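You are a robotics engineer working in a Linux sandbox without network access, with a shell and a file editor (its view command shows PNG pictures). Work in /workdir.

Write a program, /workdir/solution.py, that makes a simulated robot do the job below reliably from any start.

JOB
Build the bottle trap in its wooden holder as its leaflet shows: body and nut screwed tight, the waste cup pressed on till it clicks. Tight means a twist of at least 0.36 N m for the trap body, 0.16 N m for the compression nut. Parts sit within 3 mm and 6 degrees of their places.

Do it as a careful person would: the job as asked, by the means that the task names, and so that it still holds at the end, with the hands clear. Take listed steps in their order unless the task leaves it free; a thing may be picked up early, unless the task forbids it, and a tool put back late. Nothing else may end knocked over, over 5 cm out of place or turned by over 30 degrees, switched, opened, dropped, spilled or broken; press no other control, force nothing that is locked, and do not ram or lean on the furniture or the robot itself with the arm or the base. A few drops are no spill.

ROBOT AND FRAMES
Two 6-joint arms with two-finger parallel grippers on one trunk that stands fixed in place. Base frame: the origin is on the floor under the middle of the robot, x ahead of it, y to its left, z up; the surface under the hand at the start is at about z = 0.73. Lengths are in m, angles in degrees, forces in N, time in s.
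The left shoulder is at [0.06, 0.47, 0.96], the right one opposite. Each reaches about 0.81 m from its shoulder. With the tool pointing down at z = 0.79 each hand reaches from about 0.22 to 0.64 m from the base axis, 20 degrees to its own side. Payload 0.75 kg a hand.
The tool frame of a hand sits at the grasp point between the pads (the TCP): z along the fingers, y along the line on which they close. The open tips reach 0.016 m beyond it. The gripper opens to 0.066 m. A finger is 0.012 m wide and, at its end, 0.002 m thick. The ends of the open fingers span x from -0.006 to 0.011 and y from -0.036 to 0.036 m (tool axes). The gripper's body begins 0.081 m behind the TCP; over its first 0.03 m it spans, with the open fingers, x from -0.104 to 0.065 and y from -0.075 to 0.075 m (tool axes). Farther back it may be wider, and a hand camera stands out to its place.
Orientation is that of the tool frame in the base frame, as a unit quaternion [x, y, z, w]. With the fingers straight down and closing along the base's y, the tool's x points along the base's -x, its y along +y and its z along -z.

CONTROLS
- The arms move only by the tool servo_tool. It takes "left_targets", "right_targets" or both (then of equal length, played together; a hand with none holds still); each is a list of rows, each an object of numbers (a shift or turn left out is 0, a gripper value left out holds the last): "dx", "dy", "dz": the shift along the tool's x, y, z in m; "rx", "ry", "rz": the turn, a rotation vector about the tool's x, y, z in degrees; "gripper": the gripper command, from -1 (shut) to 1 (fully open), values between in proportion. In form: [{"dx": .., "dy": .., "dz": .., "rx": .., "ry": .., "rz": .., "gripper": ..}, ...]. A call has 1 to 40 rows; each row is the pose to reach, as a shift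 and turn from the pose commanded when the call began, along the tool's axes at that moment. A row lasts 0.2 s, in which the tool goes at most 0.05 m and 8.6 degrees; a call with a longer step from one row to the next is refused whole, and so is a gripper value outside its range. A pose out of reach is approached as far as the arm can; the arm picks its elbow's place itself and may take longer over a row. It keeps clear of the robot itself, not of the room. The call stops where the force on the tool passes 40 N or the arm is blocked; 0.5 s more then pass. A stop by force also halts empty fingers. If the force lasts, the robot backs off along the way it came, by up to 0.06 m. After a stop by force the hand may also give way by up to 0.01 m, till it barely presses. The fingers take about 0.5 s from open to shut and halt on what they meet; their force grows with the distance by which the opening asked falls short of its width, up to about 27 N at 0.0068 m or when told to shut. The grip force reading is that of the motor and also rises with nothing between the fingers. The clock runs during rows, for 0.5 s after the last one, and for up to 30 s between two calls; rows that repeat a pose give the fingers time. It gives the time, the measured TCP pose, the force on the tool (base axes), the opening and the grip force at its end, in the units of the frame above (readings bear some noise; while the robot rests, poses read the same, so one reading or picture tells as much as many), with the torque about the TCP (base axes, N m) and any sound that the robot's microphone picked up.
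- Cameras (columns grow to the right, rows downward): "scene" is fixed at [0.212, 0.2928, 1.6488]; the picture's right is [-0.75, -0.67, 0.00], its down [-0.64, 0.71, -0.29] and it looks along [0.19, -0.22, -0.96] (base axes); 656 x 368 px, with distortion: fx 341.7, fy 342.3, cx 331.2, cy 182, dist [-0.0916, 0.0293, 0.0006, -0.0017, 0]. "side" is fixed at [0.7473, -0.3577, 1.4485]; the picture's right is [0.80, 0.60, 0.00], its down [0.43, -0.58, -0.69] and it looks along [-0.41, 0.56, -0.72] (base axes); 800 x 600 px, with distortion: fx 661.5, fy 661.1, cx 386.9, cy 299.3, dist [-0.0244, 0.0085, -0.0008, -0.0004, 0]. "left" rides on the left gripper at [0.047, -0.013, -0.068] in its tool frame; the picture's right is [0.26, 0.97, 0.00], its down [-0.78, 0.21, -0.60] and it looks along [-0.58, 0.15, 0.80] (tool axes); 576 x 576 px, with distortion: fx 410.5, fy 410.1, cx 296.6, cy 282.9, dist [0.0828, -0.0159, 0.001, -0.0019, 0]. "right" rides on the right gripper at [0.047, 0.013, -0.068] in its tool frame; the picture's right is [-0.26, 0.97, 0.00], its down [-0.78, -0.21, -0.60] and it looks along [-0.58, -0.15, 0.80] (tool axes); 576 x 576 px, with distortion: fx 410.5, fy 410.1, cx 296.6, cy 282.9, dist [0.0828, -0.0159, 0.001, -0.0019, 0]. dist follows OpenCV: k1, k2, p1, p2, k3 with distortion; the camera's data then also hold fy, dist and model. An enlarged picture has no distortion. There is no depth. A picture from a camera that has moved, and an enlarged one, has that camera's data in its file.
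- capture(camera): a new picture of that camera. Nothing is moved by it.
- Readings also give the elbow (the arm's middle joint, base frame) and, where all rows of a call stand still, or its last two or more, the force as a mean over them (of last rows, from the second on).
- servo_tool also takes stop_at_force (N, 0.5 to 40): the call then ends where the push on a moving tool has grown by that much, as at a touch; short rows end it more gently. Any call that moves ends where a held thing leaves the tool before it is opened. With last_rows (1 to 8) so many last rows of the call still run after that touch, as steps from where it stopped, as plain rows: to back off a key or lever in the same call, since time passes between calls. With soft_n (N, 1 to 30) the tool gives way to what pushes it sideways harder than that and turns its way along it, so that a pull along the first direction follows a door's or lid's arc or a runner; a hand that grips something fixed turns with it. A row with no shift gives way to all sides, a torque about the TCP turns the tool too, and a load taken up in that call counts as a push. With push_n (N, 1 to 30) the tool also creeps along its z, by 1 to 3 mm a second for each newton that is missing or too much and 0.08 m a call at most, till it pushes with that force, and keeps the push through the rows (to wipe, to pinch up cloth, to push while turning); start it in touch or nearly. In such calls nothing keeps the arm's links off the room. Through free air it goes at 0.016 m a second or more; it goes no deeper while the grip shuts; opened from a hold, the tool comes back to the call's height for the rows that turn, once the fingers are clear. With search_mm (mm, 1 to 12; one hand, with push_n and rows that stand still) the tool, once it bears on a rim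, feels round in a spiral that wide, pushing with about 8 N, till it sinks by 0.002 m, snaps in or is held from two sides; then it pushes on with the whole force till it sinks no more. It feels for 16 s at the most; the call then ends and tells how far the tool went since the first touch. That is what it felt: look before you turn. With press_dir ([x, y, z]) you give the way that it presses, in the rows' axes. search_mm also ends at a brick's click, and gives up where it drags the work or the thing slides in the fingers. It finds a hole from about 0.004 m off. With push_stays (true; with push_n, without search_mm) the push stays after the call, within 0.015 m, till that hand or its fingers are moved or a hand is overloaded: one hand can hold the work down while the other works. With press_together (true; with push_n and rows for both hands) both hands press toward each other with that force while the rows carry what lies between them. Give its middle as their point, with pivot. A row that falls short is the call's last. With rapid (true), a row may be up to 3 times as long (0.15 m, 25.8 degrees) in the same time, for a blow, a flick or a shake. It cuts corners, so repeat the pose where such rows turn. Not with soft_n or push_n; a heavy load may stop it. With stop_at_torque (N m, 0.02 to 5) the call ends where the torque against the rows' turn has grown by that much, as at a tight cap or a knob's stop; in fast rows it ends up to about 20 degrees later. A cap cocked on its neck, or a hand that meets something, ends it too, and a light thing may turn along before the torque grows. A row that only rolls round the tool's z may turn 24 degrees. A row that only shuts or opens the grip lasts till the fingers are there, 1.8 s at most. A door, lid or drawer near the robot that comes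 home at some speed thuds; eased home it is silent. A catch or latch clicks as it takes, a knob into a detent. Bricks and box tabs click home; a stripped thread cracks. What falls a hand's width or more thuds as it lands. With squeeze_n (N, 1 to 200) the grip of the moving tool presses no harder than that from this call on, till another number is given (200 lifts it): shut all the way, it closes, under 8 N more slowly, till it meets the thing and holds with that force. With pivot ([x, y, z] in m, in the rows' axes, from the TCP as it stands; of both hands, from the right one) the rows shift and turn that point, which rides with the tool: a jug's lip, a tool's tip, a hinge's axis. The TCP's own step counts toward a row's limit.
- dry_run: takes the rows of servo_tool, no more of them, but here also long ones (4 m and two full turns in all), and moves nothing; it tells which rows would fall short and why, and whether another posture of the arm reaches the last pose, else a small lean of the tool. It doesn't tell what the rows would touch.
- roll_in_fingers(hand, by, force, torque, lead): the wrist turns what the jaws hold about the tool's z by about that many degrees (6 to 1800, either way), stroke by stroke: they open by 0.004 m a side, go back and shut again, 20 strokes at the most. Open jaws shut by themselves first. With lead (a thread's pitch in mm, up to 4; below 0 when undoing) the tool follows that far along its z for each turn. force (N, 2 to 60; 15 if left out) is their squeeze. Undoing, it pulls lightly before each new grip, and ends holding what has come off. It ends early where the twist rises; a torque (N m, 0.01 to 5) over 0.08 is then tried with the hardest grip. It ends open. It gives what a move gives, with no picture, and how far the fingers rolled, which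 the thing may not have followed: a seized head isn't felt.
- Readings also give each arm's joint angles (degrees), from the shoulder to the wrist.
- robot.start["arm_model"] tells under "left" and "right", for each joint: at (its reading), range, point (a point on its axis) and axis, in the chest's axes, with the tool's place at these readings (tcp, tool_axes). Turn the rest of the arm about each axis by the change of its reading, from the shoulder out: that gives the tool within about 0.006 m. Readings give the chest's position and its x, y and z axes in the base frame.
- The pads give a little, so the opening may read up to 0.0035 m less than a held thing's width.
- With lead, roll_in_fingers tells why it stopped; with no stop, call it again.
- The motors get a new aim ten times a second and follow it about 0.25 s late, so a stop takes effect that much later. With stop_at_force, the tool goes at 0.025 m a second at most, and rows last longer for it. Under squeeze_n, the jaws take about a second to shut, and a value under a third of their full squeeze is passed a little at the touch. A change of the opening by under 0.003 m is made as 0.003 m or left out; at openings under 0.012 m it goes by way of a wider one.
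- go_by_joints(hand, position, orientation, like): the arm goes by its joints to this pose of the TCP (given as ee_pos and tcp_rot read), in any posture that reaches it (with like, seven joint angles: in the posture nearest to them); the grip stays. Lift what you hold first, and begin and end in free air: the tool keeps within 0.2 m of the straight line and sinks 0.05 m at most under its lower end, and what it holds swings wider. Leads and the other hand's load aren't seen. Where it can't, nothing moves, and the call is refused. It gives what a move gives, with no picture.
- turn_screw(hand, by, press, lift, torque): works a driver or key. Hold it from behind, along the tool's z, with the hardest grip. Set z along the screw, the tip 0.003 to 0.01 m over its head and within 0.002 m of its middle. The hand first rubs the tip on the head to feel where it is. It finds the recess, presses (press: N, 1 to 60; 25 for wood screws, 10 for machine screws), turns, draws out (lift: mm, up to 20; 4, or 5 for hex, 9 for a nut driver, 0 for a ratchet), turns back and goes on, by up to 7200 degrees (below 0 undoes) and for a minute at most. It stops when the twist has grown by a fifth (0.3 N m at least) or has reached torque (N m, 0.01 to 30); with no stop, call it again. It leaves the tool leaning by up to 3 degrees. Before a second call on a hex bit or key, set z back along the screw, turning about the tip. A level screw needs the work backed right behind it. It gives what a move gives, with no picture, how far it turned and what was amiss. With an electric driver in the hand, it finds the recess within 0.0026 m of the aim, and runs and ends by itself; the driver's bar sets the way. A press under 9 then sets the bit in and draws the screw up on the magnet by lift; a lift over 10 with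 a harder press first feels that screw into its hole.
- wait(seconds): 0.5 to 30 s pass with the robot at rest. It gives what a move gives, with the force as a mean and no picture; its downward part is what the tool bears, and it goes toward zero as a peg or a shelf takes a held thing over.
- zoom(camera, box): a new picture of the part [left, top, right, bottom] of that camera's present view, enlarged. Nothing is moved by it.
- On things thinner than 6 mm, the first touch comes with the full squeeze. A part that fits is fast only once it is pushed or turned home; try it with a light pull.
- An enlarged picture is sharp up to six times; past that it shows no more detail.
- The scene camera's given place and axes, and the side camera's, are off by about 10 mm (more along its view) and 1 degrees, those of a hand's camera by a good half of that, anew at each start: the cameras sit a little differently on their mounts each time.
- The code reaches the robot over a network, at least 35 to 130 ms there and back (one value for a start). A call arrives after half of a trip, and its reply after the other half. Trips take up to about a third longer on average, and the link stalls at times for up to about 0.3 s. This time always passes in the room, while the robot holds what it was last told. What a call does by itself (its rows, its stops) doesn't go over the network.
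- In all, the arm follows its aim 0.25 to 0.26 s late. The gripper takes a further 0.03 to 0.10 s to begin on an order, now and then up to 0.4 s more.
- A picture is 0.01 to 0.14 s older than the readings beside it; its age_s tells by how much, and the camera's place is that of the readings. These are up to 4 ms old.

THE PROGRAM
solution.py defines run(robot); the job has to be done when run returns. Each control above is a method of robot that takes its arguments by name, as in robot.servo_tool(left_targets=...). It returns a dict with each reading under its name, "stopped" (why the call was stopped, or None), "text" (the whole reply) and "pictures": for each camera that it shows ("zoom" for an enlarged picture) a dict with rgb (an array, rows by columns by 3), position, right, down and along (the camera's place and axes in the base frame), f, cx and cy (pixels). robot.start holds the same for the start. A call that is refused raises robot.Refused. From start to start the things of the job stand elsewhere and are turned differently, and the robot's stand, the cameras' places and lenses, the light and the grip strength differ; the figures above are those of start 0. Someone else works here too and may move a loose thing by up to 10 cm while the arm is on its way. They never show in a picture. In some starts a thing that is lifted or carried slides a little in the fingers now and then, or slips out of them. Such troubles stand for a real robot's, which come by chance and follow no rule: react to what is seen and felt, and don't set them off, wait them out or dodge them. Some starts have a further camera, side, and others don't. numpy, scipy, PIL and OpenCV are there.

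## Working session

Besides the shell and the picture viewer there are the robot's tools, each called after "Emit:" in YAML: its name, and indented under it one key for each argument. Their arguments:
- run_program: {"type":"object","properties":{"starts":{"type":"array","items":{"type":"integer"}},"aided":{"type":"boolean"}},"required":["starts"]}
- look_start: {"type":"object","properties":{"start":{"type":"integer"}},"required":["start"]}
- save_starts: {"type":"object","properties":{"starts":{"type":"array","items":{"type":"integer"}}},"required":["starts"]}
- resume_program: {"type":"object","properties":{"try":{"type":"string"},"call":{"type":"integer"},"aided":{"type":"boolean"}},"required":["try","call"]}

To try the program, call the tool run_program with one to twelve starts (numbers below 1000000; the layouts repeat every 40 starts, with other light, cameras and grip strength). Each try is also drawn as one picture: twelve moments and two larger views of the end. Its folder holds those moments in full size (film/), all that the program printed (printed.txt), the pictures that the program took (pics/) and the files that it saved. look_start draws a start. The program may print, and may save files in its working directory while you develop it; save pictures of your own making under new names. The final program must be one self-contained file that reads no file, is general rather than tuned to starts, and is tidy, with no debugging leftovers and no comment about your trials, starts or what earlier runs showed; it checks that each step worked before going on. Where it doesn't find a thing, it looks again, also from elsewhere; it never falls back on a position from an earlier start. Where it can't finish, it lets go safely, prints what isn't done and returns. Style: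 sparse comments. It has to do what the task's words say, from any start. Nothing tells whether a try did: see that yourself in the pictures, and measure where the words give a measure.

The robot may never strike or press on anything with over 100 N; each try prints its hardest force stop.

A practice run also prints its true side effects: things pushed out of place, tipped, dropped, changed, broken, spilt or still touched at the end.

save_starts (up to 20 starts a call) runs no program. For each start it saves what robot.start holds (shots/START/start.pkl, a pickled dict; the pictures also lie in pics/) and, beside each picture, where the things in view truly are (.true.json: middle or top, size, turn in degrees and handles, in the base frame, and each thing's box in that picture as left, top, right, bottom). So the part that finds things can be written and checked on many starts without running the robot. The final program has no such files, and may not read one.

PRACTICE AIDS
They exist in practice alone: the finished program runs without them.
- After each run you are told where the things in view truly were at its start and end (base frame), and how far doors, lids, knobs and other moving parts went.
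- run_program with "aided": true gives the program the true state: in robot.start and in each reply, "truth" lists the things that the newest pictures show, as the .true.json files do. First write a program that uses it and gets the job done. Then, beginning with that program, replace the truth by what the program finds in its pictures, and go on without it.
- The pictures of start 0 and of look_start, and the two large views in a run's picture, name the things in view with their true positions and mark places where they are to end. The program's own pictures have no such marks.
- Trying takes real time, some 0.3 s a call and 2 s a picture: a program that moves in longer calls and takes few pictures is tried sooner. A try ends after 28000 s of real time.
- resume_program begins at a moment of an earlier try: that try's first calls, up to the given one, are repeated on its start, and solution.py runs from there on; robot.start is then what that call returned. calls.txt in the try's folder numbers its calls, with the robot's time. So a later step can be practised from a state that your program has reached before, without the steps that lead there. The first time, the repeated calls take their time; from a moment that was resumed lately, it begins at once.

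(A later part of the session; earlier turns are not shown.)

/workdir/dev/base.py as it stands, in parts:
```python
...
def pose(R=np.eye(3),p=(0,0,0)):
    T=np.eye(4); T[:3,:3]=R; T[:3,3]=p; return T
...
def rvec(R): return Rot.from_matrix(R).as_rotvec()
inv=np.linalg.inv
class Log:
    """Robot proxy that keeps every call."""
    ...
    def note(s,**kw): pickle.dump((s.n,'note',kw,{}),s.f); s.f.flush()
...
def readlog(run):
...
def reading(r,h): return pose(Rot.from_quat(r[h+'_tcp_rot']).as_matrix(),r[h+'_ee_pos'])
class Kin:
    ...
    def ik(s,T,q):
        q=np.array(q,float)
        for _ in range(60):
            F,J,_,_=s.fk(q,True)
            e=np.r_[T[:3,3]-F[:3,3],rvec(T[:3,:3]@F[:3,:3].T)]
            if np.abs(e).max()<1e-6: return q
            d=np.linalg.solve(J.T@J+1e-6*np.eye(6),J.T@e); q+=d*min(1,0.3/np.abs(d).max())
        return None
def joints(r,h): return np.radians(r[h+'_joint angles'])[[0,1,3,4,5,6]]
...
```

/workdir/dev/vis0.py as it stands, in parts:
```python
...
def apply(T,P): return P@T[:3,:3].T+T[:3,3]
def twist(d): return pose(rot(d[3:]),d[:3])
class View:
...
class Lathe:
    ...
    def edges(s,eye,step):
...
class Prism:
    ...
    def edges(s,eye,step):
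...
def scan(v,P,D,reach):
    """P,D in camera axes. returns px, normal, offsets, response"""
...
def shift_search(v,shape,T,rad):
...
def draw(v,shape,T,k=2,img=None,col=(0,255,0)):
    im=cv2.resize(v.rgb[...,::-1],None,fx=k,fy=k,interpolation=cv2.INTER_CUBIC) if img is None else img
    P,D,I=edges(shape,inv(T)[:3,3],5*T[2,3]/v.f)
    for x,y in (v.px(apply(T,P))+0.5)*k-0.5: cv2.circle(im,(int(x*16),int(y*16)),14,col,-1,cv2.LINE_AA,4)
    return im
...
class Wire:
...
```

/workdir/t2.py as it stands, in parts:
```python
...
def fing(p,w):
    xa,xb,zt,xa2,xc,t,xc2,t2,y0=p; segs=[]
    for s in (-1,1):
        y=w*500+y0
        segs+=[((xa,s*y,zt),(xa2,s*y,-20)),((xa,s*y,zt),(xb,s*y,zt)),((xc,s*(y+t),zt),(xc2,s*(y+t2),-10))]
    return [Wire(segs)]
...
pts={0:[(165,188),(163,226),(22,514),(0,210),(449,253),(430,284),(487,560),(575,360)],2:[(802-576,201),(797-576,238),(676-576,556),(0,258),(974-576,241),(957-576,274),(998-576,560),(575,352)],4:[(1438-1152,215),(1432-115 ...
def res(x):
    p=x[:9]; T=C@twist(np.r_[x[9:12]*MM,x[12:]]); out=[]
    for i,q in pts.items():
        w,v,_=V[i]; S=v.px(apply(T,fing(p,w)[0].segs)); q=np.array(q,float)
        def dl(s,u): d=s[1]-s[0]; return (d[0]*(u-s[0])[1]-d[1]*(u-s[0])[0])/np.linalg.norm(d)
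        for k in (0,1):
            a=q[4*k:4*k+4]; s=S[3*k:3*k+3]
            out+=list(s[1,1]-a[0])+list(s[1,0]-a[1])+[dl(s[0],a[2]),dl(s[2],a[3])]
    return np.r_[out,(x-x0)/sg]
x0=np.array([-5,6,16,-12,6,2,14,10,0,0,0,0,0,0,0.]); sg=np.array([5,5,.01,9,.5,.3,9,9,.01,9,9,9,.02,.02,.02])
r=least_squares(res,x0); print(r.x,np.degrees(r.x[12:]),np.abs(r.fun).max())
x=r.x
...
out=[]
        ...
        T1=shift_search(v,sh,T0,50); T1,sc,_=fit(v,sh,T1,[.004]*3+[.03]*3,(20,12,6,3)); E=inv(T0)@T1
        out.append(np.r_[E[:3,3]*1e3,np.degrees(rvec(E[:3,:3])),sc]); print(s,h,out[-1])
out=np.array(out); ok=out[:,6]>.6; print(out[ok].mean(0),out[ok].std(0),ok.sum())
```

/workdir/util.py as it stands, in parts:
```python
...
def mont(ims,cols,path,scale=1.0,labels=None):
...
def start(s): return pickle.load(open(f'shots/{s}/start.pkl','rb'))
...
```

```bash
cd /workdir; python - <<'E'
s=open('t2.py').read()
s=s.replace("xa,xb,zt,xa2,xc,t,xc2,t2,y0=p;","xa,xb,zt,xa2,xc,t,xc2,t2,y0=p; xc=xb;")
s=s.replace("for i,q in pts.items():","for i,q in list(pts.items())[:2]:").replace("V[:5]","V[:4]")
s=s.replace("sg=np.array([5,5,.01,9,.5,.3,9,9,.01,9,9,9,.02,.02,.02])","sg=np.array([.05,5,.01,19,.5,1,19,19,.01,9,9,9,.01,.01,.01])")
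s=s.replace("r=least_squares(res,x0); print(r.x,np.degrees(r.x[12:]),np.abs(r.fun).max())","r=least_squares(res,x0); print(r.x,np.degrees(r.x[12:]),r.fun)")
s=s.replace("out=[]\nfor s in","mont([draw(v,fing(x[:9],w),T,1) for w,v,_ in V[:3]],3,'v/b.png')\nout=[]\nfor s in").replace("; print(s,h,out[-1])","")
open('t2.py','w').write(s)
E
python t2.py
```

```text
[-5.    4.58 16.   -9.98  6.   -0.74  7.82 15.18  0.01  0.82  1.79 -1.47 -0.04  0.   -0.01] [-2.18  0.15 -0.68] [  1.46  -1.67   0.95  -1.83  -6.05   3.71  -1.62   2.1   -0.21   2.39   6.12  16.99  -1.07  -0.35  -1.91  -0.92  11.02  -4.42  -1.86   1.56   0.11   1.    -8.49 -14.98
   0.    -0.28  -0.     0.11   0.    -2.74  -0.33   0.27   0.6    0.09   0.2   -0.16  -3.81   0.26  -1.19]
[ -5.     2.59  16.   -11.49   6.     2.92   6.78  14.7   -0.     1.87   2.39  -1.48  -0.    -0.01   0.03] [-0.24 -0.41  1.49] 0.6475102478285031
[ 3.29 -0.44  0.64  0.24  0.74 -0.15  0.68] [2.87 2.89 2.78 1.41 2.27 1.   0.06] 20
```

View /workdir/v/b.png

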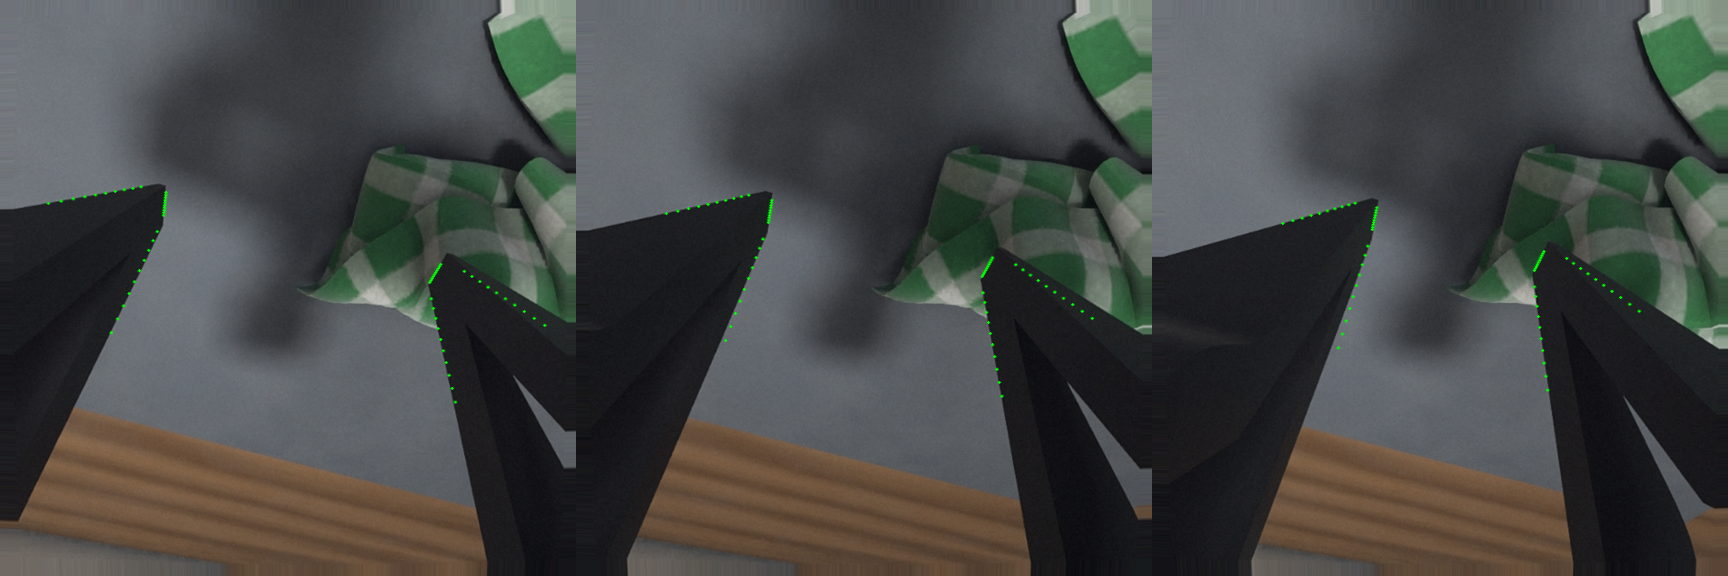

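```bash
cd /workdir; cat > t2.py <<'E'
import sys; sys.path.insert(0,'dev')
from base import *; from util import *; from vis0 import *
from scipy.optimize import least_squares
np.set_printoptions(precision=2,suppress=True,linewidth=170)
lg=readlog('005'); phase=None; V=[]
for n,name,kw,d in lg:
    if name=='note': phase=kw.get('phase',phase)
    elif 'left_ee_pos' in d: last=d
    elif name=='capture' and phase=='fingers': V.append((last['left_grip_width'],View(d['pictures']['left']),reading(last,'left')))
def cam(h):
    s=1 if h=='left' else -1
    a=np.array([-0.5779,0.1531*s,0.8016]); r=np.array([0.2564*s,0.9666,0]); 
    return pose(Rot.from_matrix(np.c_[r,np.cross(a,r),a]).as_matrix(),[0.0476,-0.0126*s,-0.0683])
C=cam('left')@twist(np.r_[-2.37e-3,-2.84e-3,-2e-3,np.radians([-.42,.4,0])])
print(C[:3,3]*1e3)
ims=[]
for w,v,_ in V[:6]:
    g=np.clip((v.rgb[...,::-1]/255.)**0.55*330,0,255).astype('u1')
    ims.append(np.vstack([cv2.resize(g[150:330,a:a+90],None,fx=3,fy=3,interpolation=cv2.INTER_CUBIC) for a in (int(165+(0.0659-w)*2330-55),int(440-(0.0659-w)*1950-40))]))
mont(ims,6,'v/b.png')
print([w for w,_,_ in V])
E
python t2.py
```

```text
[ 50.35 -15.78 -68.21]
[0.0659, 0.053, 0.0402, 0.0261, 0.0129, 0.0, 0.0659]
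```

View /workdir/v/b.png

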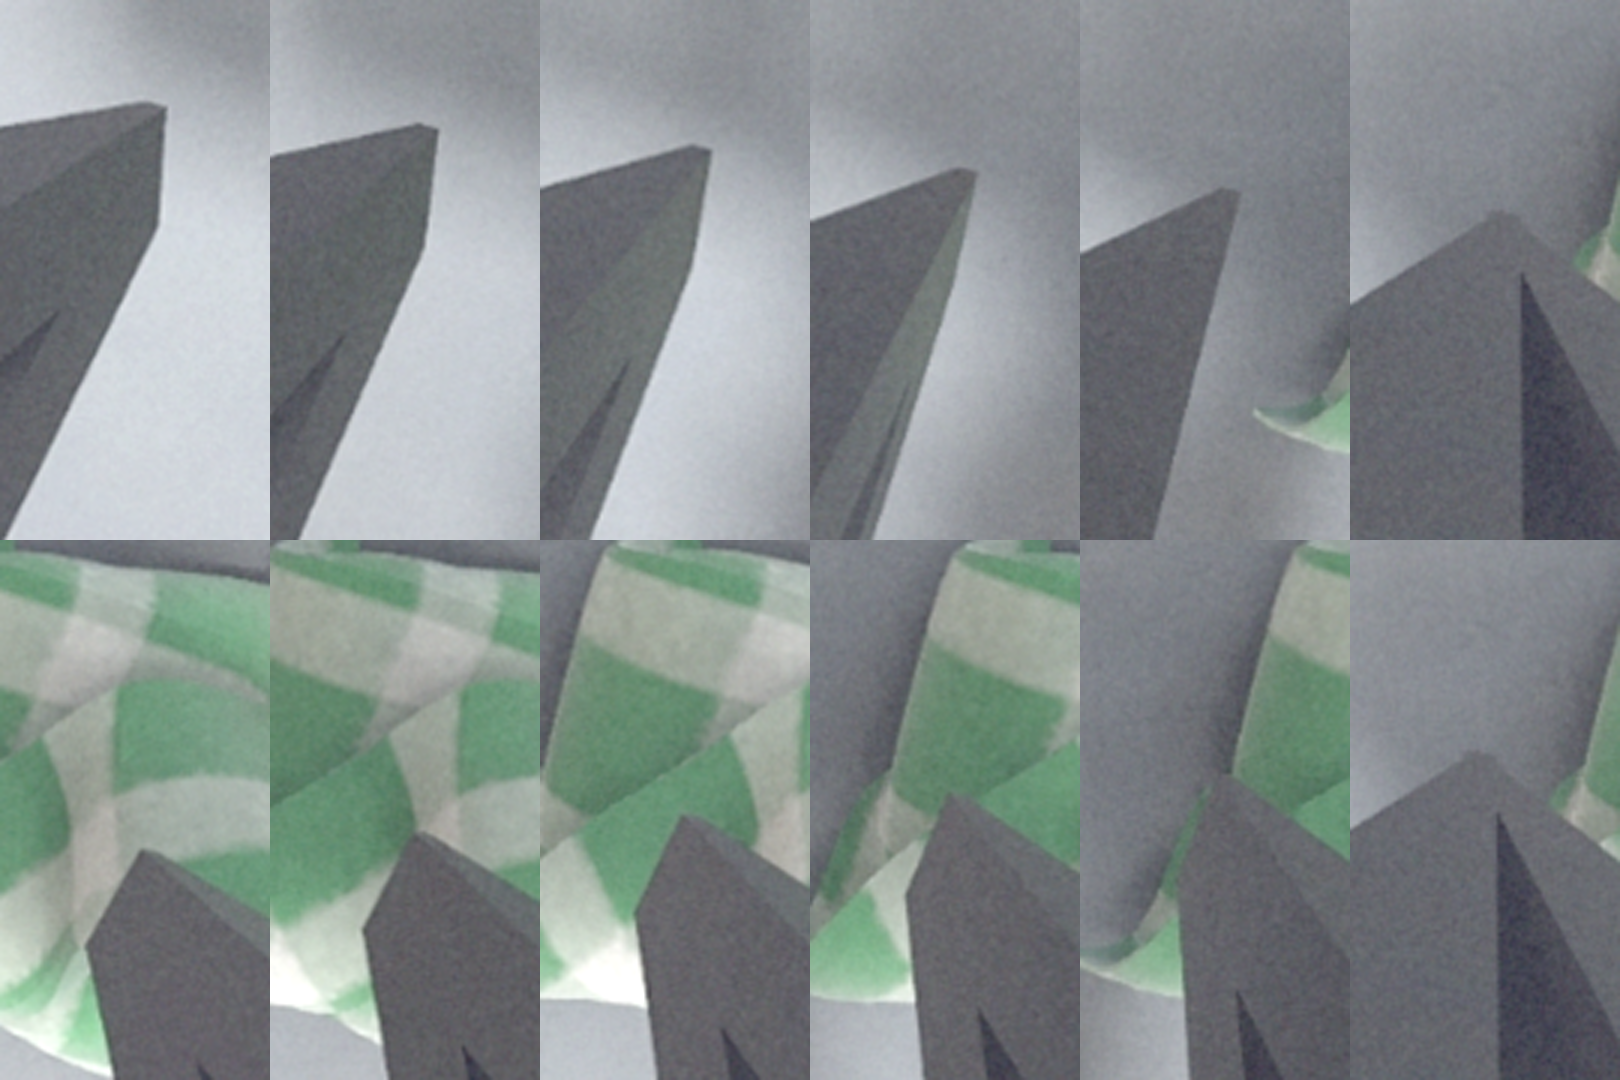

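```bash
cd /workdir; cat > t2b.py <<'E'
exec(open('t2.py').read().split("print(C[:3,3]*1e3)")[0])
def fing(p,w):
    xa,xb,zt,xa2,ya2,xc2,t,t2,y0=p; segs=[]
    for s in (-1,1):
        y=w*500+y0
        segs+=[((xa,s*y,zt),(xa2,s*(y+ya2),-20)),((xa,s*y,zt),(xb,s*y,zt)),((xb,s*(y+t),zt),(xc2,s*(y+t2),-10))]
    return [Wire(segs)]
Ci=inv(C)
pts={0:[(165,186),(163,225),(22,514),(0,210),(448,253),(429,285),(487,560),(575,337)],2:[(802-576,200),(797-576,238),(676-576,556),(0,258),(974-576,241),(957-576,274),(998-576,560),(575,350)]}
def res(x):
    p=x[:9]; T=Ci@twist(np.r_[x[9:12]*MM,x[12:]]); out=[]
    for i,q in pts.items():
        w,v,_=V[i]; S=v.px(apply(T,fing(p,w)[0].segs)); q=np.array(q,float)
        def dl(s,u): d=s[1]-s[0]; return (d[0]*(u-s[0])[1]-d[1]*(u-s[0])[0])/np.linalg.norm(d)
        for k in (0,1):
            a=q[4*k:4*k+4]; s=S[3*k:3*k+3]
            out+=list(s[1,1]-a[0])+list(s[1,0]-a[1])+[dl(s[0],a[2]),dl(s[2],a[3])]
    return np.r_[out,(x-x0)/sg]
x0=np.array([-5,6,16,-12,2,14,1.5,10,0,0,0,0,0,0,0.]); sg=np.array([15,15,15,19,9,19,1,19,2,.01,1,.01,.01,.01,.01])
r=least_squares(res,x0); x=r.x; print(r.x,np.degrees(r.x[12:]),r.fun)
for R in (5,4,3,3,2.5):
    T=Ci@twist(np.r_[x[9:12]*MM,x[12:]]); obs=[]
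    for w,v,_ in V[:4]:
        P,D,I=fing(x[:9],w)[0].edges(0,0); u,n,off,resp=scan(v,apply(T,P),D@T[:3,:3].T,R); k=(resp*np.exp(-off**2/R**2)).argmax(1); i=np.arange(len(k))
        obs.append((u+n*off[i,k][:,None],n,resp[i,k]*((u>3)&(u<572)).all(1)))
    def res2(x):
        T=Ci@twist(np.r_[x[9:12]*MM,x[12:]])
        return np.concatenate([((v.px(apply(T,fing(x[:9],w)[0].edges(0,0)[0]))-u)*n).sum(1)*W for (w,v,_),(u,n,W) in zip(V,obs)]+[(x-x0)/sg*.5])
    r=least_squares(res2,x,loss='soft_l1',f_scale=.5); x=r.x
print(x,np.degrees(x[12:]),np.sqrt((r.fun**2).mean()))
T=Ci@twist(np.r_[x[9:12]*MM,x[12:]])
mont([draw(v,fing(x[:9],w),T,1) for w,v,_ in V[:3]],3,'v/b.png')
out=[]
for s in range(20):
    st=start(s)
    for h in ('left','right'):
        v=View(st['pictures'][h]); sh=fing(x[:9],st[h+'_grip_width']); T0=inv(cam(h))
        best=None
        for dz in (-.006,0,.006):
            T1=shift_search(v,sh,pose(p=[0,0,dz])@T0,60); T1[:3,3]+=(T1[:3,:3]-T0[:3,:3])@[0,0,.016]; T1[:3,:3]=T0[:3,:3]
            T1,sc,_=fit(v,sh,T1,[.006]*3+[.015]*3,(20,12,6,3)); 
            if best is None or sc>best[0]: best=sc,T1
        sc,T1=best; E=inv(T1)
        out.append(np.r_[(E[:3,3]-cam(h)[:3,3])*1e3,np.degrees(rvec(E[:3,:3]@T0[:3,:3])),sc]); print(s,h,out[-1])
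out=np.array(out); ok=out[:,6]>.6; print(out[ok].mean(0),out[ok].std(0),ok.sum())
E
python t2b.py
```

```text
[ -1.28   8.43  13.45 -14.07   3.64  12.59   0.47  12.99  -0.05   0.     0.44   0.     0.01   0.     0.01] [0.59 0.06 0.61] [ 1.21 -0.56 -0.53 -0.3  -0.38  1.16 -0.69  0.93 -0.32  0.07 -0.54  6.13  0.87  0.22 -1.41 -0.34  0.36 -0.89 -0.24  0.86  0.47  0.37  0.48 -4.39  0.25  0.16 -0.17 -0.11
  0.18 -0.07 -1.03  0.16 -0.02  0.    0.44  0.    1.02  0.1   1.07]
[ -1.17   8.5   13.32 -13.33   3.36  13.12   1.92  12.19  -0.23   0.    -0.    -0.     0.    -0.    -0.  ] [ 0.12 -0.15 -0.02] 0.15849136027960517
0 left [ 2.54 -3.07 -0.06 -0.39 -0.13 -0.17  0.99]
0 right [-1.23 -2.72 -1.72  0.17 -0.36  0.72  0.98]
1 left [-3.22 -2.9  -1.76 -0.31 -0.09 -0.07  0.99]
1 right [-2.6  -2.68  1.48 -0.1  -0.22  0.64  0.8 ]
2 left [ 0.64  1.35  2.18 -0.27  0.02  0.04  0.99]
2 right [-0.24  9.11  3.1   0.24  0.74  2.05  0.74]
3 left [ 2.22 -8.33  2.21 -0.13  0.59 -2.18  0.75]
3 right [-6.06  5.21  1.92  0.03  0.16  0.74  0.98]
4 left [-4.39 -4.12 -2.08 -0.39 -0.19 -0.21  0.99]
4 right [-2.89 -6.25  1.27  0.04 -0.09 -0.1   0.76]
5 left [-0.81  2.32  1.63 -0.31 -0.54 -0.18  0.98]
5 right [-7.85  3.32 -3.55  0.02 -0.36  0.59  0.96]
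6 left [-4.89 -1.02  0.21  0.27 -0.39 -0.34  0.98]
6 right [ 8.81  0.26 -5.46 -0.04 -0.2  -0.14  0.98]
7 left [ 1.98  1.55 -3.79 -0.09  0.18 -0.37  0.99]
7 right [ 0.87  6.03 -2.1   0.15  0.14  0.29  0.99]
8 left [-0.14  0.93  5.91  0.13  0.69 -0.41  0.98]
8 right [-0.01 -2.25  1.04 -0.2   0.32 -0.12  0.99]
9 left [-2.32  0.53 -4.81  0.05  0.12  0.4   0.98]
9 right [ 6.27  0.36  3.73  0.04 -0.07  0.58  0.98]
10 left [-0.35  0.76 -1.86 -0.34  0.19 -0.04  0.98]
10 right [ 4.2   0.32 -4.48  0.16 -0.11  0.    0.98]
11 left [-4.36 -0.14  6.16 -0.15  0.05 -0.16  0.98]
11 right [ 2.86 -1.2  -6.95  0.35  0.18  0.42  0.98]
12 left [ 3.01 -1.67 -1.09 -0.52 -0.12 -0.27  0.77]
12 right [ 4.45  7.08 -2.39  0.17 -0.04  1.58  0.69]
13 left [-4.63 -1.38 -2.57  0.18  0.36 -0.39  0.98]
13 right [-3.31 -4.85  4.07  0.44  0.62 -0.14  0.96]
14 left [-2.4  -1.2   3.38 -0.42  0.16 -0.42  0.98]
14 right [-6.35 -2.59  2.59  0.8   0.22 -0.46  0.75]
15 left [-8.78  0.8  -2.07 -0.21 -0.19 -0.22  0.97]
15 right [-3.81  2.06 -2.9   0.18  0.03  0.5   0.97]
16 left [-6.65 -1.73  4.66 -0.05 -0.29 -0.81  0.79]
16 right [-0.87 -1.76 -1.01  0.05  0.49  0.02  0.82]
17 left [ 6.91  2.23 -6.12 -0.01  0.29 -0.23  0.99]
17 right [-1.69 -0.3  -7.36 -0.15 -0.02  1.02  0.76]
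18 left [-2.14  8.93  6.88 -0.57 -0.25 -0.19  0.98]
18 right [ 2.32  4.08 -4.91 -0.22  0.33  0.39  0.45]
19 left [-1.44 -3.63 -7.   -0.15  0.61  0.05  0.98]
19 right [ 0.45 -0.15 -9.01 -0.19  0.27  0.51  0.96]
[-0.98 -0.02 -0.71 -0.04  0.07  0.06  0.92] [3.98 3.69 3.98 0.27 0.31 0.67 0.1 ] 39
```

```bash
cd /workdir; python - <<'E'
import pickle,numpy as np
np.set_printoptions(precision=2,suppress=True,linewidth=170)
d=pickle.load(open('v/fric.pkl','rb')); A=[x for v in d.values() for x in v]
print(len(A),A[0].keys())
for tag in ('big','small'):
  B=[x for x in A if x['tag']==tag]
  for j in range(6):
    for s in (1,-1):
        b=[x for x in B if x['s'][j]==s]; y=np.degrees([x['dq2'][j] for x in b])
        X=np.array([[1,x['e'][j],x['w'][j],x['t'][j]] for x in b]); c=np.linalg.lstsq(np.vstack([X,0.01*np.eye(4)]),np.r_[y,0,0,0,0],rcond=None)[0]
        print(tag,j,s,len(b),'mean %.2f sd %.2f'%(y.mean(),y.std()),c,'res %.3f'%(y-X@c).std())
E
grep -n "def \|dq2" runs/00*/solution.py | head -5; sed -n 1,200p runs/005_start0/solution.py
```

```text
378 dict_keys(['tag', 's', 'dq', 'dq2', 'tau', 'q', 'e', 'w', 't', 'dd'])
big 0 1 82 mean 0.17 sd 0.10 [0.17 0.   0.   0.  ] res 0.096
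big 0 -1 80 mean -0.16 sd 0.09 [-0.16  0.    0.    0.  ] res 0.094
big 1 1 84 mean -0.19 sd 0.19 [ 0.17  1.14 -0.09  0.43] res 0.161
big 1 -1 78 mean -2.46 sd 0.34 [-0.4   0.67  3.45  0.79] res 0.146
big 2 1 85 mean -0.01 sd 0.28 [1.64 0.   5.65 0.1 ] res 0.273
big 2 -1 77 mean -0.78 sd 0.22 [-1.28  0.   -2.56  0.72] res 0.220
big 3 1 84 mean 0.17 sd 0.18 [ 0.15 -0.16 -0.02  2.96] res 0.167
big 3 -1 78 mean -0.16 sd 0.18 [-0.16  0.71  0.46  1.09] res 0.183
big 4 1 84 mean 0.18 sd 0.21 [ 0.26 -0.04  0.    1.75] res 0.204
big 4 -1 78 mean -0.25 sd 0.25 [-0.18  0.    0.    1.72] res 0.241
big 5 1 84 mean 0.20 sd 0.19 [ 0.2   0.45 -0.41  0.98] res 0.186
big 5 -1 78 mean -0.17 sd 0.22 [-0.17  1.06  0.19  0.43] res 0.220
small 0 1 108 mean 0.16 sd 0.10 [0.16 0.   0.   0.  ] res 0.096
small 0 -1 108 mean -0.15 sd 0.09 [-0.15  0.    0.    0.  ] res 0.093
small 1 1 108 mean -0.26 sd 0.17 [ 0.02  1.83 -0.4   0.29] res 0.142
small 1 -1 108 mean -2.46 sd 0.34 [ 0.07 -1.4   4.6   1.41] res 0.137
small 2 1 108 mean 0.02 sd 0.23 [ 1.42 -0.    4.84  0.04] res 0.226
small 2 -1 108 mean -0.71 sd 0.21 [-2.45 -0.   -5.84 -0.13] res 0.209
small 3 1 108 mean 0.16 sd 0.16 [ 0.15  0.09 -0.09  1.56] res 0.154
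small 3 -1 108 mean -0.12 sd 0.19 [-0.12  0.87  0.69  2.6 ] res 0.183
small 4 1 108 mean 0.11 sd 0.19 [ 0.46 -1.01  0.    2.37] res 0.173
small 4 -1 108 mean -0.26 sd 0.22 [-0.35  0.53  0.    1.35] res 0.209
small 5 1 108 mean 0.15 sd 0.21 [ 0.15  0.41 -0.21  0.19] res 0.208
small 5 -1 108 mean -0.13 sd 0.20 [-0.13  0.2  -0.18  0.31] res 0.198
runs/001_start0/solution.py:2:def run(robot):
runs/003_start0/solution.py:3:def run(robot):
runs/003_start0/solution.py:5:    def show(tag,r,t0):
runs/004_start0/solution.py:3:def run(robot):
runs/005_start0/solution.py:3:def run(robot):
import sys; sys.path.insert(0,'/workdir/dev')
from base import *
def run(robot):
    robot=Log(robot)
    th={t['name']:t for t in robot.start['truth']}
    L,R=Arm0(robot,'left'),Arm0(robot,'right')
    R.go(pose(tool(0),[0.3,-0.5,1.0]))
    H=np.array([0.43,0.085,0.75])
    Rm=tool(-46); T=pose(Rm,H+Rm@np.array([0.01,0,-0.10]))
    L.go(pose(p=[0,0,.1])@T); L.line(T); robot.capture(camera='left')
    for ax in range(3):
        for k in [2,4,6,8,10,12,10,8,6,4,2,0,-2,-4,-6,-8,-10,-12,-9,-6,-3,0]:
            d=np.zeros(3); d[ax]=k*1e-3
            L.rows([T@pose(p=d)]*2); robot.capture(camera='left')
    for ax in range(3):
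        for k in [1,2,3,4,3,2,1,0,-1,-2,-3,-4,-2,0]:
            d=np.zeros(3); d[ax]=np.radians(k)
            L.rows([T@pose(rot(d))]*2); robot.capture(camera='left')
    robot.note(phase='fingers')
    L.line(pose(tool(10),[0.42,0.62,0.86]))
    for g in (1,0.6,0.2,-0.2,-0.6,-1,1):
        L.rows([L.cmd]*4,grip=g); robot.capture(camera='left')
    robot.note(phase='gripper')
    L.line(pose(tool(0),[0.42,0.15,0.95]))
    ps=robot.capture(camera='side')['pictures']['side']
    for yaw in (0,-45,-90,45,90):
        L.line(pose(tool(yaw),[0.42,0.15,0.86]))
        zoom_at(robot,'side',ps,[0.42,0.15,0.97],1.6)
```

```bash
cd /workdir; python - <<'E'
import pickle,numpy as np,sys
sys.path.insert(0,'dev')
from base import *
np.set_printoptions(precision=2,suppress=True,linewidth=170)
d=pickle.load(open('v/fric.pkl','rb'))
P=np.geomspace(0.22,12,4000)
for j in range(6):
    S=0;S2=0
    for k,B in d.items():
        q=np.degrees([x['q'][j] for x in B]); y=np.degrees([x['dq2'][j] for x in B]); s=np.array([x['s'][j] for x in B])
        for sg in (1,-1): y[s==sg]-=y[s==sg].mean()
        E=np.exp(2j*np.pi*q[None]/P[:,None])
        S=S+np.abs(E.mean(1))**2; S2=S2+np.abs(E@y/len(y)/y.std())**2
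    print(j,'lattice',P[S.argmax()],(S.max()/6)**.5,np.median(S/6)**.5,'lag',P[S2.argmax()],(S2.max()/6)**.5,np.median(S2/6)**.5)
lg=readlog('005'); K=Kin(lg[0][3]['arm_model']['left']); k=0
for n,name,kw,r in lg:
    if name=='servo_tool': last=r
    if name=='note' and 'cmd' in kw and n>2:
        q=joints(last,'left'); qm=K.ik(reading(last,'left'),q); qc=K.ik(kw['cmd'],q); k+=1
        if k<46: print(np.degrees(qc),np.degrees(qm),np.degrees(qc-qm))
E
```

```text
0 lattice 2.2634547776245615 0.37349328483198074 0.1250016487298351 lag 3.296612880417824 0.21315238060464367 0.1362908893391685
1 lattice 3.7768741035619464 0.3605413120450745 0.117327732174241 lag 3.366574377039476 0.3383081818810597 0.14720508386241918
2 lattice 3.53918385783298 0.3691220741536537 0.13091421515080276 lag 11.437600724720628 0.24027753413292668 0.14583739221533484
3 lattice 3.3230917855168243 0.3597583350420218 0.1356611741598496 lag 10.003200432056497 0.20549411543842944 0.13416954264653433
4 lattice 3.195984809625751 0.3345603495258656 0.1300420469311895 lag 1.4621216291146781 0.23711141978441128 0.14712388201609367
5 lattice 2.6802062801205064 0.3611797484493072 0.12987988930392852 lag 2.8007693297212386 0.27584071338120053 0.13541756391862708
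[46.15 40.72 68.53 -0.   70.81  0.1 ] [46.01 40.98 68.46  0.01 71.23  0.16] [ 0.14 -0.27  0.07 -0.01 -0.42 -0.06]
[46.15 40.3  69.3  -0.   70.46  0.1 ] [46.02 40.98 69.41  0.04 70.65  0.16] [ 0.13 -0.68 -0.11 -0.05 -0.19 -0.06]
[46.15 39.88 70.06 -0.   70.11  0.1 ] [46.05 41.06 69.71 -0.04 70.67  0.22] [ 0.1  -1.18  0.36  0.03 -0.56 -0.12]
[46.15 39.47 70.82 -0.   69.76  0.1 ] [46.04 40.96 70.44  0.06 70.25  0.17] [ 0.11 -1.48  0.38 -0.06 -0.49 -0.07]
[46.15 39.07 71.56 -0.   69.42  0.1 ] [46.05 41.04 71.29  0.03 69.84  0.19] [ 0.1  -1.97  0.28 -0.03 -0.42 -0.09]
[46.15 38.67 72.3  -0.   69.09  0.1 ] [46.08 40.92 72.13  0.01 69.36  0.23] [ 0.07 -2.25  0.17 -0.02 -0.28 -0.13]
[46.15 38.27 73.03 -0.   68.75  0.1 ] [46.1  40.99 72.72 -0.07 69.11  0.28] [ 0.05 -2.72  0.31  0.06 -0.36 -0.18]
[46.15 38.67 72.3  -0.   69.09  0.1 ] [46.08 40.94 72.77  0.04 69.07  0.21] [ 0.07 -2.28 -0.47 -0.05  0.02 -0.11]
[46.15 39.07 71.56 -0.   69.42  0.1 ] [46.08 40.91 72.3   0.01 69.2   0.12] [ 0.07 -1.84 -0.74 -0.01  0.22 -0.02]
[46.15 39.47 70.82 -0.   69.76  0.1 ] [46.08 40.85 71.43  0.04 69.63  0.11] [ 0.07 -1.37 -0.61 -0.05  0.13 -0.01]
[46.15 39.88 70.06 -0.   70.11  0.1 ] [46.1  40.96 70.58  0.06 70.11  0.13] [ 0.05 -1.07 -0.52 -0.06 -0.   -0.03]
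[46.15 40.3  69.3  -0.   70.46  0.1 ] [46.13 40.91 69.72 -0.02 70.55  0.19] [ 0.02 -0.61 -0.42  0.02 -0.1  -0.09]
[46.15 40.72 68.53 -0.   70.81  0.1 ] [46.09 41.11 69.08  0.04 70.84  0.12] [ 0.06 -0.39 -0.56 -0.05 -0.03 -0.02]
[46.15 41.14 67.74 -0.   71.17  0.1 ] [46.12 41.43 68.52  0.04 71.08  0.16] [ 0.02 -0.3  -0.77 -0.05  0.09 -0.06]
[46.14 41.57 66.95 -0.   71.54  0.1 ] [46.1  41.7  67.94  0.04 71.39  0.14] [ 0.04 -0.13 -0.99 -0.05  0.15 -0.04]
[46.14 42.   66.15 -0.   71.91  0.1 ] [46.12 42.14 67.26 -0.   71.53  0.17] [ 0.02 -0.14 -1.11  0.    0.38 -0.08]
[46.14 42.44 65.33 -0.   72.28  0.1 ] [46.12 42.64 66.24  0.04 72.15  0.15] [ 0.03 -0.21 -0.9  -0.05  0.13 -0.06]
[46.14 42.88 64.51 -0.   72.67  0.1 ] [46.08 43.11 65.55  0.04 72.37  0.12] [ 0.06 -0.23 -1.04 -0.05  0.29 -0.02]
[46.14 43.33 63.67 -0.   73.06  0.09] [46.1  43.72 64.32  0.04 72.99  0.14] [ 0.04 -0.39 -0.65 -0.05  0.07 -0.04]
[46.14 42.66 64.92 -0.   72.48  0.1 ] [46.12 43.71 64.75  0.03 72.83  0.16] [ 0.03 -1.05  0.17 -0.03 -0.35 -0.06]
[46.14 42.   66.15 -0.   71.91  0.1 ] [46.11 43.67 65.99  0.04 72.25  0.15] [ 0.03 -1.67  0.16 -0.05 -0.34 -0.05]
[46.14 41.35 67.35 -0.   71.35  0.1 ] [46.13 43.77 66.87 -0.05 71.93  0.2 ] [ 0.01 -2.42  0.48  0.05 -0.57 -0.1 ]
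[46.15 40.72 68.53 -0.   70.81  0.1 ] [46.12 43.65 68.13  0.02 71.26  0.12] [ 0.03 -2.93  0.4  -0.03 -0.45 -0.02]
[45.93 40.72 68.53 -0.   70.81 -0.12] [46.09 43.61 68.18  0.02 71.24 -0.02] [-0.16 -2.89  0.34 -0.02 -0.43 -0.1 ]
[45.71 40.72 68.52 -0.   70.81 -0.34] [45.96 43.58 68.42 -0.05 71.18  0.03] [-0.25 -2.86  0.1   0.04 -0.37 -0.37]
[45.49 40.72 68.52 -0.   70.81 -0.56] [45.76 43.53 68.41 -0.06 71.24 -0.17] [-0.27 -2.81  0.11  0.05 -0.42 -0.39]
[45.27 40.72 68.51 -0.   70.82 -0.78] [45.55 43.44 68.55  0.04 71.14 -0.42] [-0.27 -2.72 -0.04 -0.05 -0.32 -0.36]
[45.05 40.73 68.5  -0.   70.82 -1.  ] [45.22 43.47 68.47  0.13 71.16 -0.78] [-0.17 -2.74  0.03 -0.14 -0.33 -0.22]
[44.83 40.74 68.48 -0.01 70.83 -1.21] [44.92 43.5  68.42  0.11 71.19 -1.22] [-0.08 -2.76  0.07 -0.12 -0.35  0.01]
[45.05 40.73 68.5  -0.01 70.82 -1.  ] [44.9  43.41 68.56  0.07 71.02 -1.08] [ 0.15 -2.68 -0.06 -0.08 -0.2   0.08]
[45.27 40.72 68.51 -0.   70.82 -0.78] [45.   43.38 68.57  0.07 71.04 -1.02] [ 0.27 -2.65 -0.06 -0.08 -0.22  0.24]
[45.49 40.72 68.52 -0.   70.81 -0.56] [45.23 43.35 68.56  0.09 71.08 -0.8 ] [ 0.26 -2.63 -0.04 -0.09 -0.27  0.24]
[45.71 40.72 68.52 -0.   70.81 -0.34] [45.47 43.3  68.62  0.1  71.07 -0.56] [ 0.24 -2.58 -0.1  -0.1  -0.26  0.22]
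[45.93 40.72 68.53 -0.   70.81 -0.12] [45.75 43.31 68.55 -0.04 71.07 -0.23] [ 0.18 -2.6  -0.02  0.04 -0.25  0.11]
[46.15 40.72 68.53 -0.   70.81  0.1 ] [45.97 43.29 68.56 -0.03 71.08 -0.01] [ 0.18 -2.57 -0.03  0.03 -0.27  0.11]
[46.36 40.72 68.52 -0.   70.81  0.32] [46.19 43.22 68.64 -0.02 71.07  0.2 ] [ 0.18 -2.5  -0.12  0.02 -0.25  0.12]
[46.58 40.72 68.52 -0.   70.82  0.53] [46.44 43.16 68.73 -0.06 70.93  0.36] [ 0.14 -2.44 -0.22  0.05 -0.11  0.17]
[46.8  40.73 68.51 -0.   70.82  0.75] [46.66 43.17 68.68 -0.04 70.98  0.58] [ 0.14 -2.44 -0.17  0.04 -0.16  0.17]
[47.02 40.73 68.49 -0.   70.83  0.97] [46.85 43.05 68.81  0.03 70.81  0.74] [ 0.17 -2.32 -0.31 -0.03  0.02  0.23]
[47.24 40.74 68.48 -0.   70.83  1.19] [47.08 43.   68.81  0.04 70.86  0.97] [ 0.16 -2.26 -0.33 -0.04 -0.03  0.22]
[47.46 40.75 68.46 -0.   70.84  1.41] [47.29 43.05 68.66  0.05 70.96  1.18] [ 0.16 -2.3  -0.2  -0.05 -0.12  0.23]
[47.13 40.74 68.49 -0.   70.83  1.08] [47.29 43.04 68.62  0.05 71.01  1.17] [-0.16 -2.31 -0.13 -0.05 -0.18 -0.09]
[46.8  40.73 68.51 -0.   70.82  0.75] [47.03 43.06 68.57  0.04 71.04  1.07] [-0.23 -2.33 -0.06 -0.04 -0.22 -0.31]
[46.47 40.72 68.52 -0.   70.81  0.43] [46.72 43.04 68.57  0.02 71.06  0.76] [-0.24 -2.32 -0.05 -0.03 -0.25 -0.33]
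[46.15 40.72 68.53 -0.   70.81  0.1 ] [46.31 43.04 68.51  0.   71.13  0.36] [-0.16 -2.32  0.02 -0.01 -0.31 -0.26]
```

```bash
mkdir -p /workdir/src; cd /workdir/src; cat > p0_geo.py <<'E'
import cv2
import numpy as np
from numpy.linalg import inv, norm
from scipy.optimize import least_squares
from scipy.spatial.transform import Rotation

MM = 1e-3
DEG = np.pi / 180
UP = np.array([0.0, 0.0, 1.0])


class Trouble(Exception):
    """A step did not work out."""


# ---------------------------------------------------------------- geometry

def pose(R=np.eye(3), p=(0, 0, 0)):
    T = np.eye(4)
    T[:3, :3], T[:3, 3] = R, p
    return T


def shift(x=0.0, y=0.0, z=0.0):
    return pose(p=(x, y, z))


def spin(axis, angle):
    """Turns about a coordinate axis, for any array of angles."""
    c, s = np.cos(angle), np.sin(angle)
    i, j = (axis + 1) % 3, (axis + 2) % 3
    T = np.zeros(np.shape(angle) + (4, 4))
    T[..., axis, axis] = T[..., 3, 3] = 1
    T[..., i, i] = T[..., j, j] = c
    T[..., j, i], T[..., i, j] = s, -s
    return T


def rot(v):
    return Rotation.from_rotvec(v).as_matrix()


def rotvec(R):
    return Rotation.from_matrix(R).as_rotvec()


def twist(d):
    return pose(rot(d[3:]), d[:3])


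def untwist(T):
    return np.concatenate([T[..., :3, 3], rotvec(T[..., :3, :3])], -1)


def apply(T, P):
    return np.asarray(P) @ np.swapaxes(T[..., :3, :3], -1, -2) + (T[..., None, :3, 3] if T.ndim > 2 else T[:3, 3])


def unit(v):
    return v / (norm(v, axis=-1, keepdims=True) + 1e-12)


def wrap(angle, period=2 * np.pi):
    return (angle + period / 2) % period - period / 2


def heading(v):
    return np.arctan2(v[..., 1], v[..., 0])


def lean_of(T):
    return np.arccos(np.clip(T[..., 2, 2], -1, 1))


def align(a, b):
    """The shortest turn that takes direction a to direction b."""
    c = np.cross(a, b)
    return rot(unit(c) * np.arctan2(norm(c), a @ b))


def between(A, B, t):
    return pose(rot(t * rotvec(B[:3, :3] @ A[:3, :3].T)) @ A[:3, :3], A[:3, 3] + t * (B[:3, 3] - A[:3, 3]))


def pointing(azimuth, lean, roll):
    """Tool axes: fingers leaning from straight down toward an azimuth, then rolled."""
    return spin(2, azimuth) @ spin(1, np.pi - lean) @ spin(2, roll)
E
cat > p2_arm.py <<'E'
from p0_geo import *


# -------------------------------------------------------------------- arms

class Arm:
    """One arm: kinematics with a learnt error model, and motion that allows for joint friction."""

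    JOINTS = [0, 1, 3, 4, 5, 6]
    # joint offsets, sag, base shift and turn, camera shift and turn
    SPREAD = np.r_[[1.2 * DEG] * 6, [1.0 * DEG] * 3, [8 * MM] * 3, 0.1 * DEG, 0.1 * DEG, 2 * DEG,
                   [0.5 * MM] * 3, [0.4 * DEG] * 3]

    def __init__(self, robot, side):
        self.robot, self.side = robot, side
        self.sign = 1 if side == 'left' else -1
        model = robot.start['arm_model'][side]
        points = apply(pose(np.array(robot.start['chest axes']).T, robot.start['chest position']),
                       np.vstack([model['point'], model['tcp']]))
        self.shoulder = points[1]
        self.upper, self.fore, self.hand = (norm(points[b] - points[a]) for a, b in ((1, 3), (3, 5), (5, 7)))
        rise = points[3] - points[1]
        waist, pitch = np.radians(model['at'][:2])
        self.bend = np.arctan2(rise[0] * np.cos(waist) - rise[1] * np.sin(waist), rise[2]) - pitch
        self.limits = np.radians(model['range'])[self.JOINTS]
        self.error = np.zeros(len(self.SPREAD))
        right, along = np.array([0.2564 * self.sign, 0.9666, 0]), np.array([-0.5779, 0.1531 * self.sign, 0.8016])
        self.mount = pose(Rotation.from_matrix(np.c_[right, np.cross(along, right), along]).as_matrix(),
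                          [0.0476, -0.0126 * self.sign, -0.0683])
        self.sightings = []
        self.bias = np.zeros((2, 6))
        self.read(robot.start)
        self.aim = self.q + self.friction(self.q).mean(0)

    # kinematics

    def chain(self, q):
        """Elbow, wrist and tool frames of the ideal arm."""
        q = np.moveaxis(np.asarray(q), -1, 0)
        elbow = shift(*self.shoulder) @ spin(2, -q[0]) @ spin(1, q[1] + self.bend) @ shift(z=self.upper)
        wrist = elbow @ spin(1, q[2] - self.bend) @ shift(z=self.fore) @ spin(2, -q[3])
        return elbow, wrist, wrist @ spin(1, q[4]) @ spin(2, -q[5]) @ shift(z=self.hand)

    def ideal(self, q):
        return self.chain(q)[2]

    def ideal_joints(self, T, flip=False):
        w = T[..., :3, 3] - self.hand * T[..., :3, 2] - self.shoulder
        d = norm(w, axis=-1)
        knee = np.arccos(np.clip((d ** 2 - self.upper ** 2 - self.fore ** 2) / (2 * self.upper * self.fore), -1, 1))
        q0, q2 = -heading(w), knee + self.bend
        q1 = (np.arccos(w[..., 2] / d) - self.bend
              - np.arctan2(self.fore * np.sin(knee), self.upper + self.fore * np.cos(knee)))
        R = spin(1, -q1 - q2) @ spin(2, q0) @ T
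        s = np.where(flip, -1, 1)
        return np.stack([q0, q1, q2, -np.arctan2(s * R[..., 1, 2], s * R[..., 0, 2]), s * lean_of(R),
                         -np.arctan2(s * R[..., 2, 1], -s * R[..., 2, 0])], -1)

    def levers(self, q):
        """How far out the elbow, the wrist and the tool are from the shoulder."""
        out = spin(2, -np.asarray(q)[..., 0])[..., :3, 0]
        return [((T[..., :3, 3] - self.shoulder) * out).sum(-1) for T in self.chain(q)]

    def offsets(self, q, error):
        e, w, t = self.levers(q)
        zero = 0 * e
        return error[:6] + np.stack([zero, error[6] * (e + w + t), error[7] * (w + t - 2 * e), zero,
                                     error[8] * 3 * (t - w), zero], -1)

    def stand(self, error):
        return shift(*self.shoulder) @ twist(error[9:15]) @ shift(*-self.shoulder)

    def tool_at(self, q, error=None):
        error = self.error if error is None else error
        return self.stand(error) @ self.ideal(q + self.offsets(q, error))

    def joints_for(self, T, flip=False):
        q = self.ideal_joints(inv(self.stand(self.error)) @ T, flip)
        return q - self.offsets(q, self.error)

    def nearest(self, T, near):
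        q = self.joints_for(np.array([T, T]), np.array([False, True]))
        return q[np.abs(q - near).sum(1).argmin()]

    def reaches(self, q, margin=4 * DEG):
        inside = ((q > self.limits[:, 0] + margin) & (q < self.limits[:, 1] - margin)).all(-1)
        return inside & (q[..., 2] > self.bend + 14 * DEG)

    def jacobian(self, q, point=(0, 0, 0)):
        T = self.ideal(q + np.vstack([np.zeros(6), 1e-6 * np.eye(6)])) @ shift(*point)
        return np.c_[T[1:, :3, 3] - T[0, :3, 3], rotvec(T[1:, :3, :3] @ T[0, :3, :3].T)].T / 1e-6

    @property
    def tool(self):
        return self.tool_at(self.q)

    @property
    def camera(self):
        return self.mount @ twist(self.error[15:])

    def calibrate(self):
        """Fits the error model to all sightings (joints, camera pose, weights) of the fixed holder."""
        q, seen, weight = (np.array(column) for column in zip(*self.sightings))

        def misfit(x):
            error = x * self.SPREAD
            D = self.tool_at(q, error) @ self.mount @ twist(error[15:]) @ inv(seen)
            return np.r_[np.einsum('nij,nj->ni', weight, untwist(D)).ravel(), x]

        self.error = least_squares(misfit, self.error / self.SPREAD, loss='soft_l1', f_scale=2).x * self.SPREAD

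    # readings

    def read(self, reply):
        self.reply = reply
        self.width = reply[self.side + '_grip_width']
        T = pose(Rotation.from_quat(reply[self.side + '_tcp_rot']).as_matrix(), reply[self.side + '_ee_pos'])
        q = np.radians(reply[self.side + '_joint angles'])[self.JOINTS]
        F, scale = self.ideal(q), np.r_[[0.15 * MM] * 3, [0.05 * DEG] * 3]
        J = self.jacobian(q) / scale[:, None]
        gap = np.r_[T[:3, 3] - F[:3, 3], rotvec(T[:3, :3] @ F[:3, :3].T)] / scale
        self.q = q + np.linalg.solve(J.T @ J + np.eye(6) / (0.05 * DEG) ** 2, J.T @ gap)
        return reply

    def rest(self, seconds=0.5):
        return self.read(self.robot.wait(seconds=seconds))

    # motion

    def friction(self, q):
        """How far the command has to lead each joint to move it backward (row 0) or forward (row 1)."""
        e, w, t = self.levers(q)
        back = [-0.16, -0.2 - 4.2 * w - 1.2 * (t - w), -0.75, -0.15, -0.25, -0.15]
        forth = [0.16, 0.2 - 1.5 * e - 0.3 * t, 0.0, 0.16, 0.15, 0.17]
        return np.radians([back, forth]) + self.bias

    def send(self, aims, grip=None, **options):
        """Plays joint commands as rows of servo_tool."""
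        for first in range(0, len(aims), 40):
            steps = untwist(inv(self.ideal(self.aim)) @ self.ideal(np.array(aims[first:first + 40])))
            rows = [dict(zip(('dx', 'dy', 'dz', 'rx', 'ry', 'rz'), np.r_[d[:3], d[3:] / DEG].tolist())) for d in steps]
            if grip is not None:
                rows = [dict(row, gripper=float(np.clip(grip / 0.033 - 1, -1, 1))) for row in rows]
            reply = self.read(self.robot.servo_tool(**{self.side + '_targets': rows}, **options))
            self.aim = aims[first + len(rows) - 1].copy()
            if reply['stopped']:
                self.aim = self.q + self.friction(self.q).mean(0)
                break
        return reply

    def follow(self, path, extra=0.0, **options):
        """Takes the joints along a path, the command leading each by its friction."""
        at, lead, way, aims = self.q.copy(), self.aim - self.q, np.zeros(6), []
        for q in path:
            moving = np.abs(q - at) > 0.04 * DEG
            way = np.where(moving, np.sign(q - at), way)
            band = self.friction(q) + extra
            wanted = np.where(way > 0, band[1], np.where(way < 0, band[0], np.clip(lead, *band)))
            if np.abs(wanted - lead).max() > 0.5 * DEG:
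                aims += [at + (lead + wanted) / 2, at + wanted]
            lead, at = wanted, np.where(moving, q, at)
            aims.append(at + lead)
        reply = self.send(aims + aims[-1:], **options)
        return way

    def path_to(self, T, step=15 * MM, turn=5 * DEG):
        A = self.tool
        count = int(max(norm(T[:3, 3] - A[:3, 3]) / step, norm(rotvec(T[:3, :3] @ A[:3, :3].T)) / turn)) + 1
        path = [self.q]
        for k in range(1, count + 1):
            path.append(self.nearest(between(A, T, k / count), path[-1]))
        return path[1:]

    def line(self, T, step=15 * MM, **options):
        return self.follow(self.path_to(T, step), **options)

    def travel(self, q):
        aim = q + np.where(q > self.q, *self.friction(q)[::-1])
        T = self.ideal(aim)
        self.read(self.robot.go_by_joints(hand=self.side, position=T[:3, 3].tolist(),
                                          orientation=Rotation.from_matrix(T[:3, :3]).as_quat().tolist(),
                                          like=np.insert(aim / DEG, 2, 0).tolist()))
        self.aim = aim
E
cat > /workdir/solution.py <<'E'
import sys; sys.path[:0]=['/workdir/dev','/workdir/src']
from base import Log
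from p2_arm import *
np.set_printoptions(precision=2,suppress=True,linewidth=170)
def run(robot):
    robot=Log(robot); rng=np.random.default_rng(1)
    L,R=Arm(robot,'left'),Arm(robot,'right')
    print(L.upper,L.fore,L.hand,L.bend/DEG,R.upper,R.fore,R.hand,R.bend/DEG,L.q/DEG-np.array(robot.start['left_joint angles'])[L.JOINTS])
    for A in (R,L): A.travel(A.joints_for(shift(0.3,0.5*A.sign,1.0)@pointing(0,0,0)))
    A=L
    def err(T): return (A.tool[:3,3]-T[:3,3])*1e3
    for k in range(6):
        lean=rng.uniform(0,40)*DEG; az=-45*DEG; r=rng.uniform(0.5,0.58)+0.15*np.sin(lean)
        T=shift(0.06+r*np.cos(az),0.47+r*np.sin(az),0.87)@pointing(az,lean,rng.uniform(-1,1))
        A.travel(A.joints_for(shift(z=0.06)@T)); print('case',k,A.q/DEG,err(shift(z=.06)@T))
        A.line(shift(z=0.02)@T); print(' line',err(shift(z=.02)@T),(A.aim-A.q)/DEG)
        for i in range(3):
            robot.note(aim=A.aim,q=A.q); A.rest(1); print('   rest',err(shift(z=.02)@T),(A.aim-A.q)/DEG)
        for i in range(1,11):
            G=shift(z=0.02-0.002*i)@T; w=A.line(G); print('  step',err(G),(A.aim-A.q)/DEG,w.astype(int))
E
```

```text
(no output)
```

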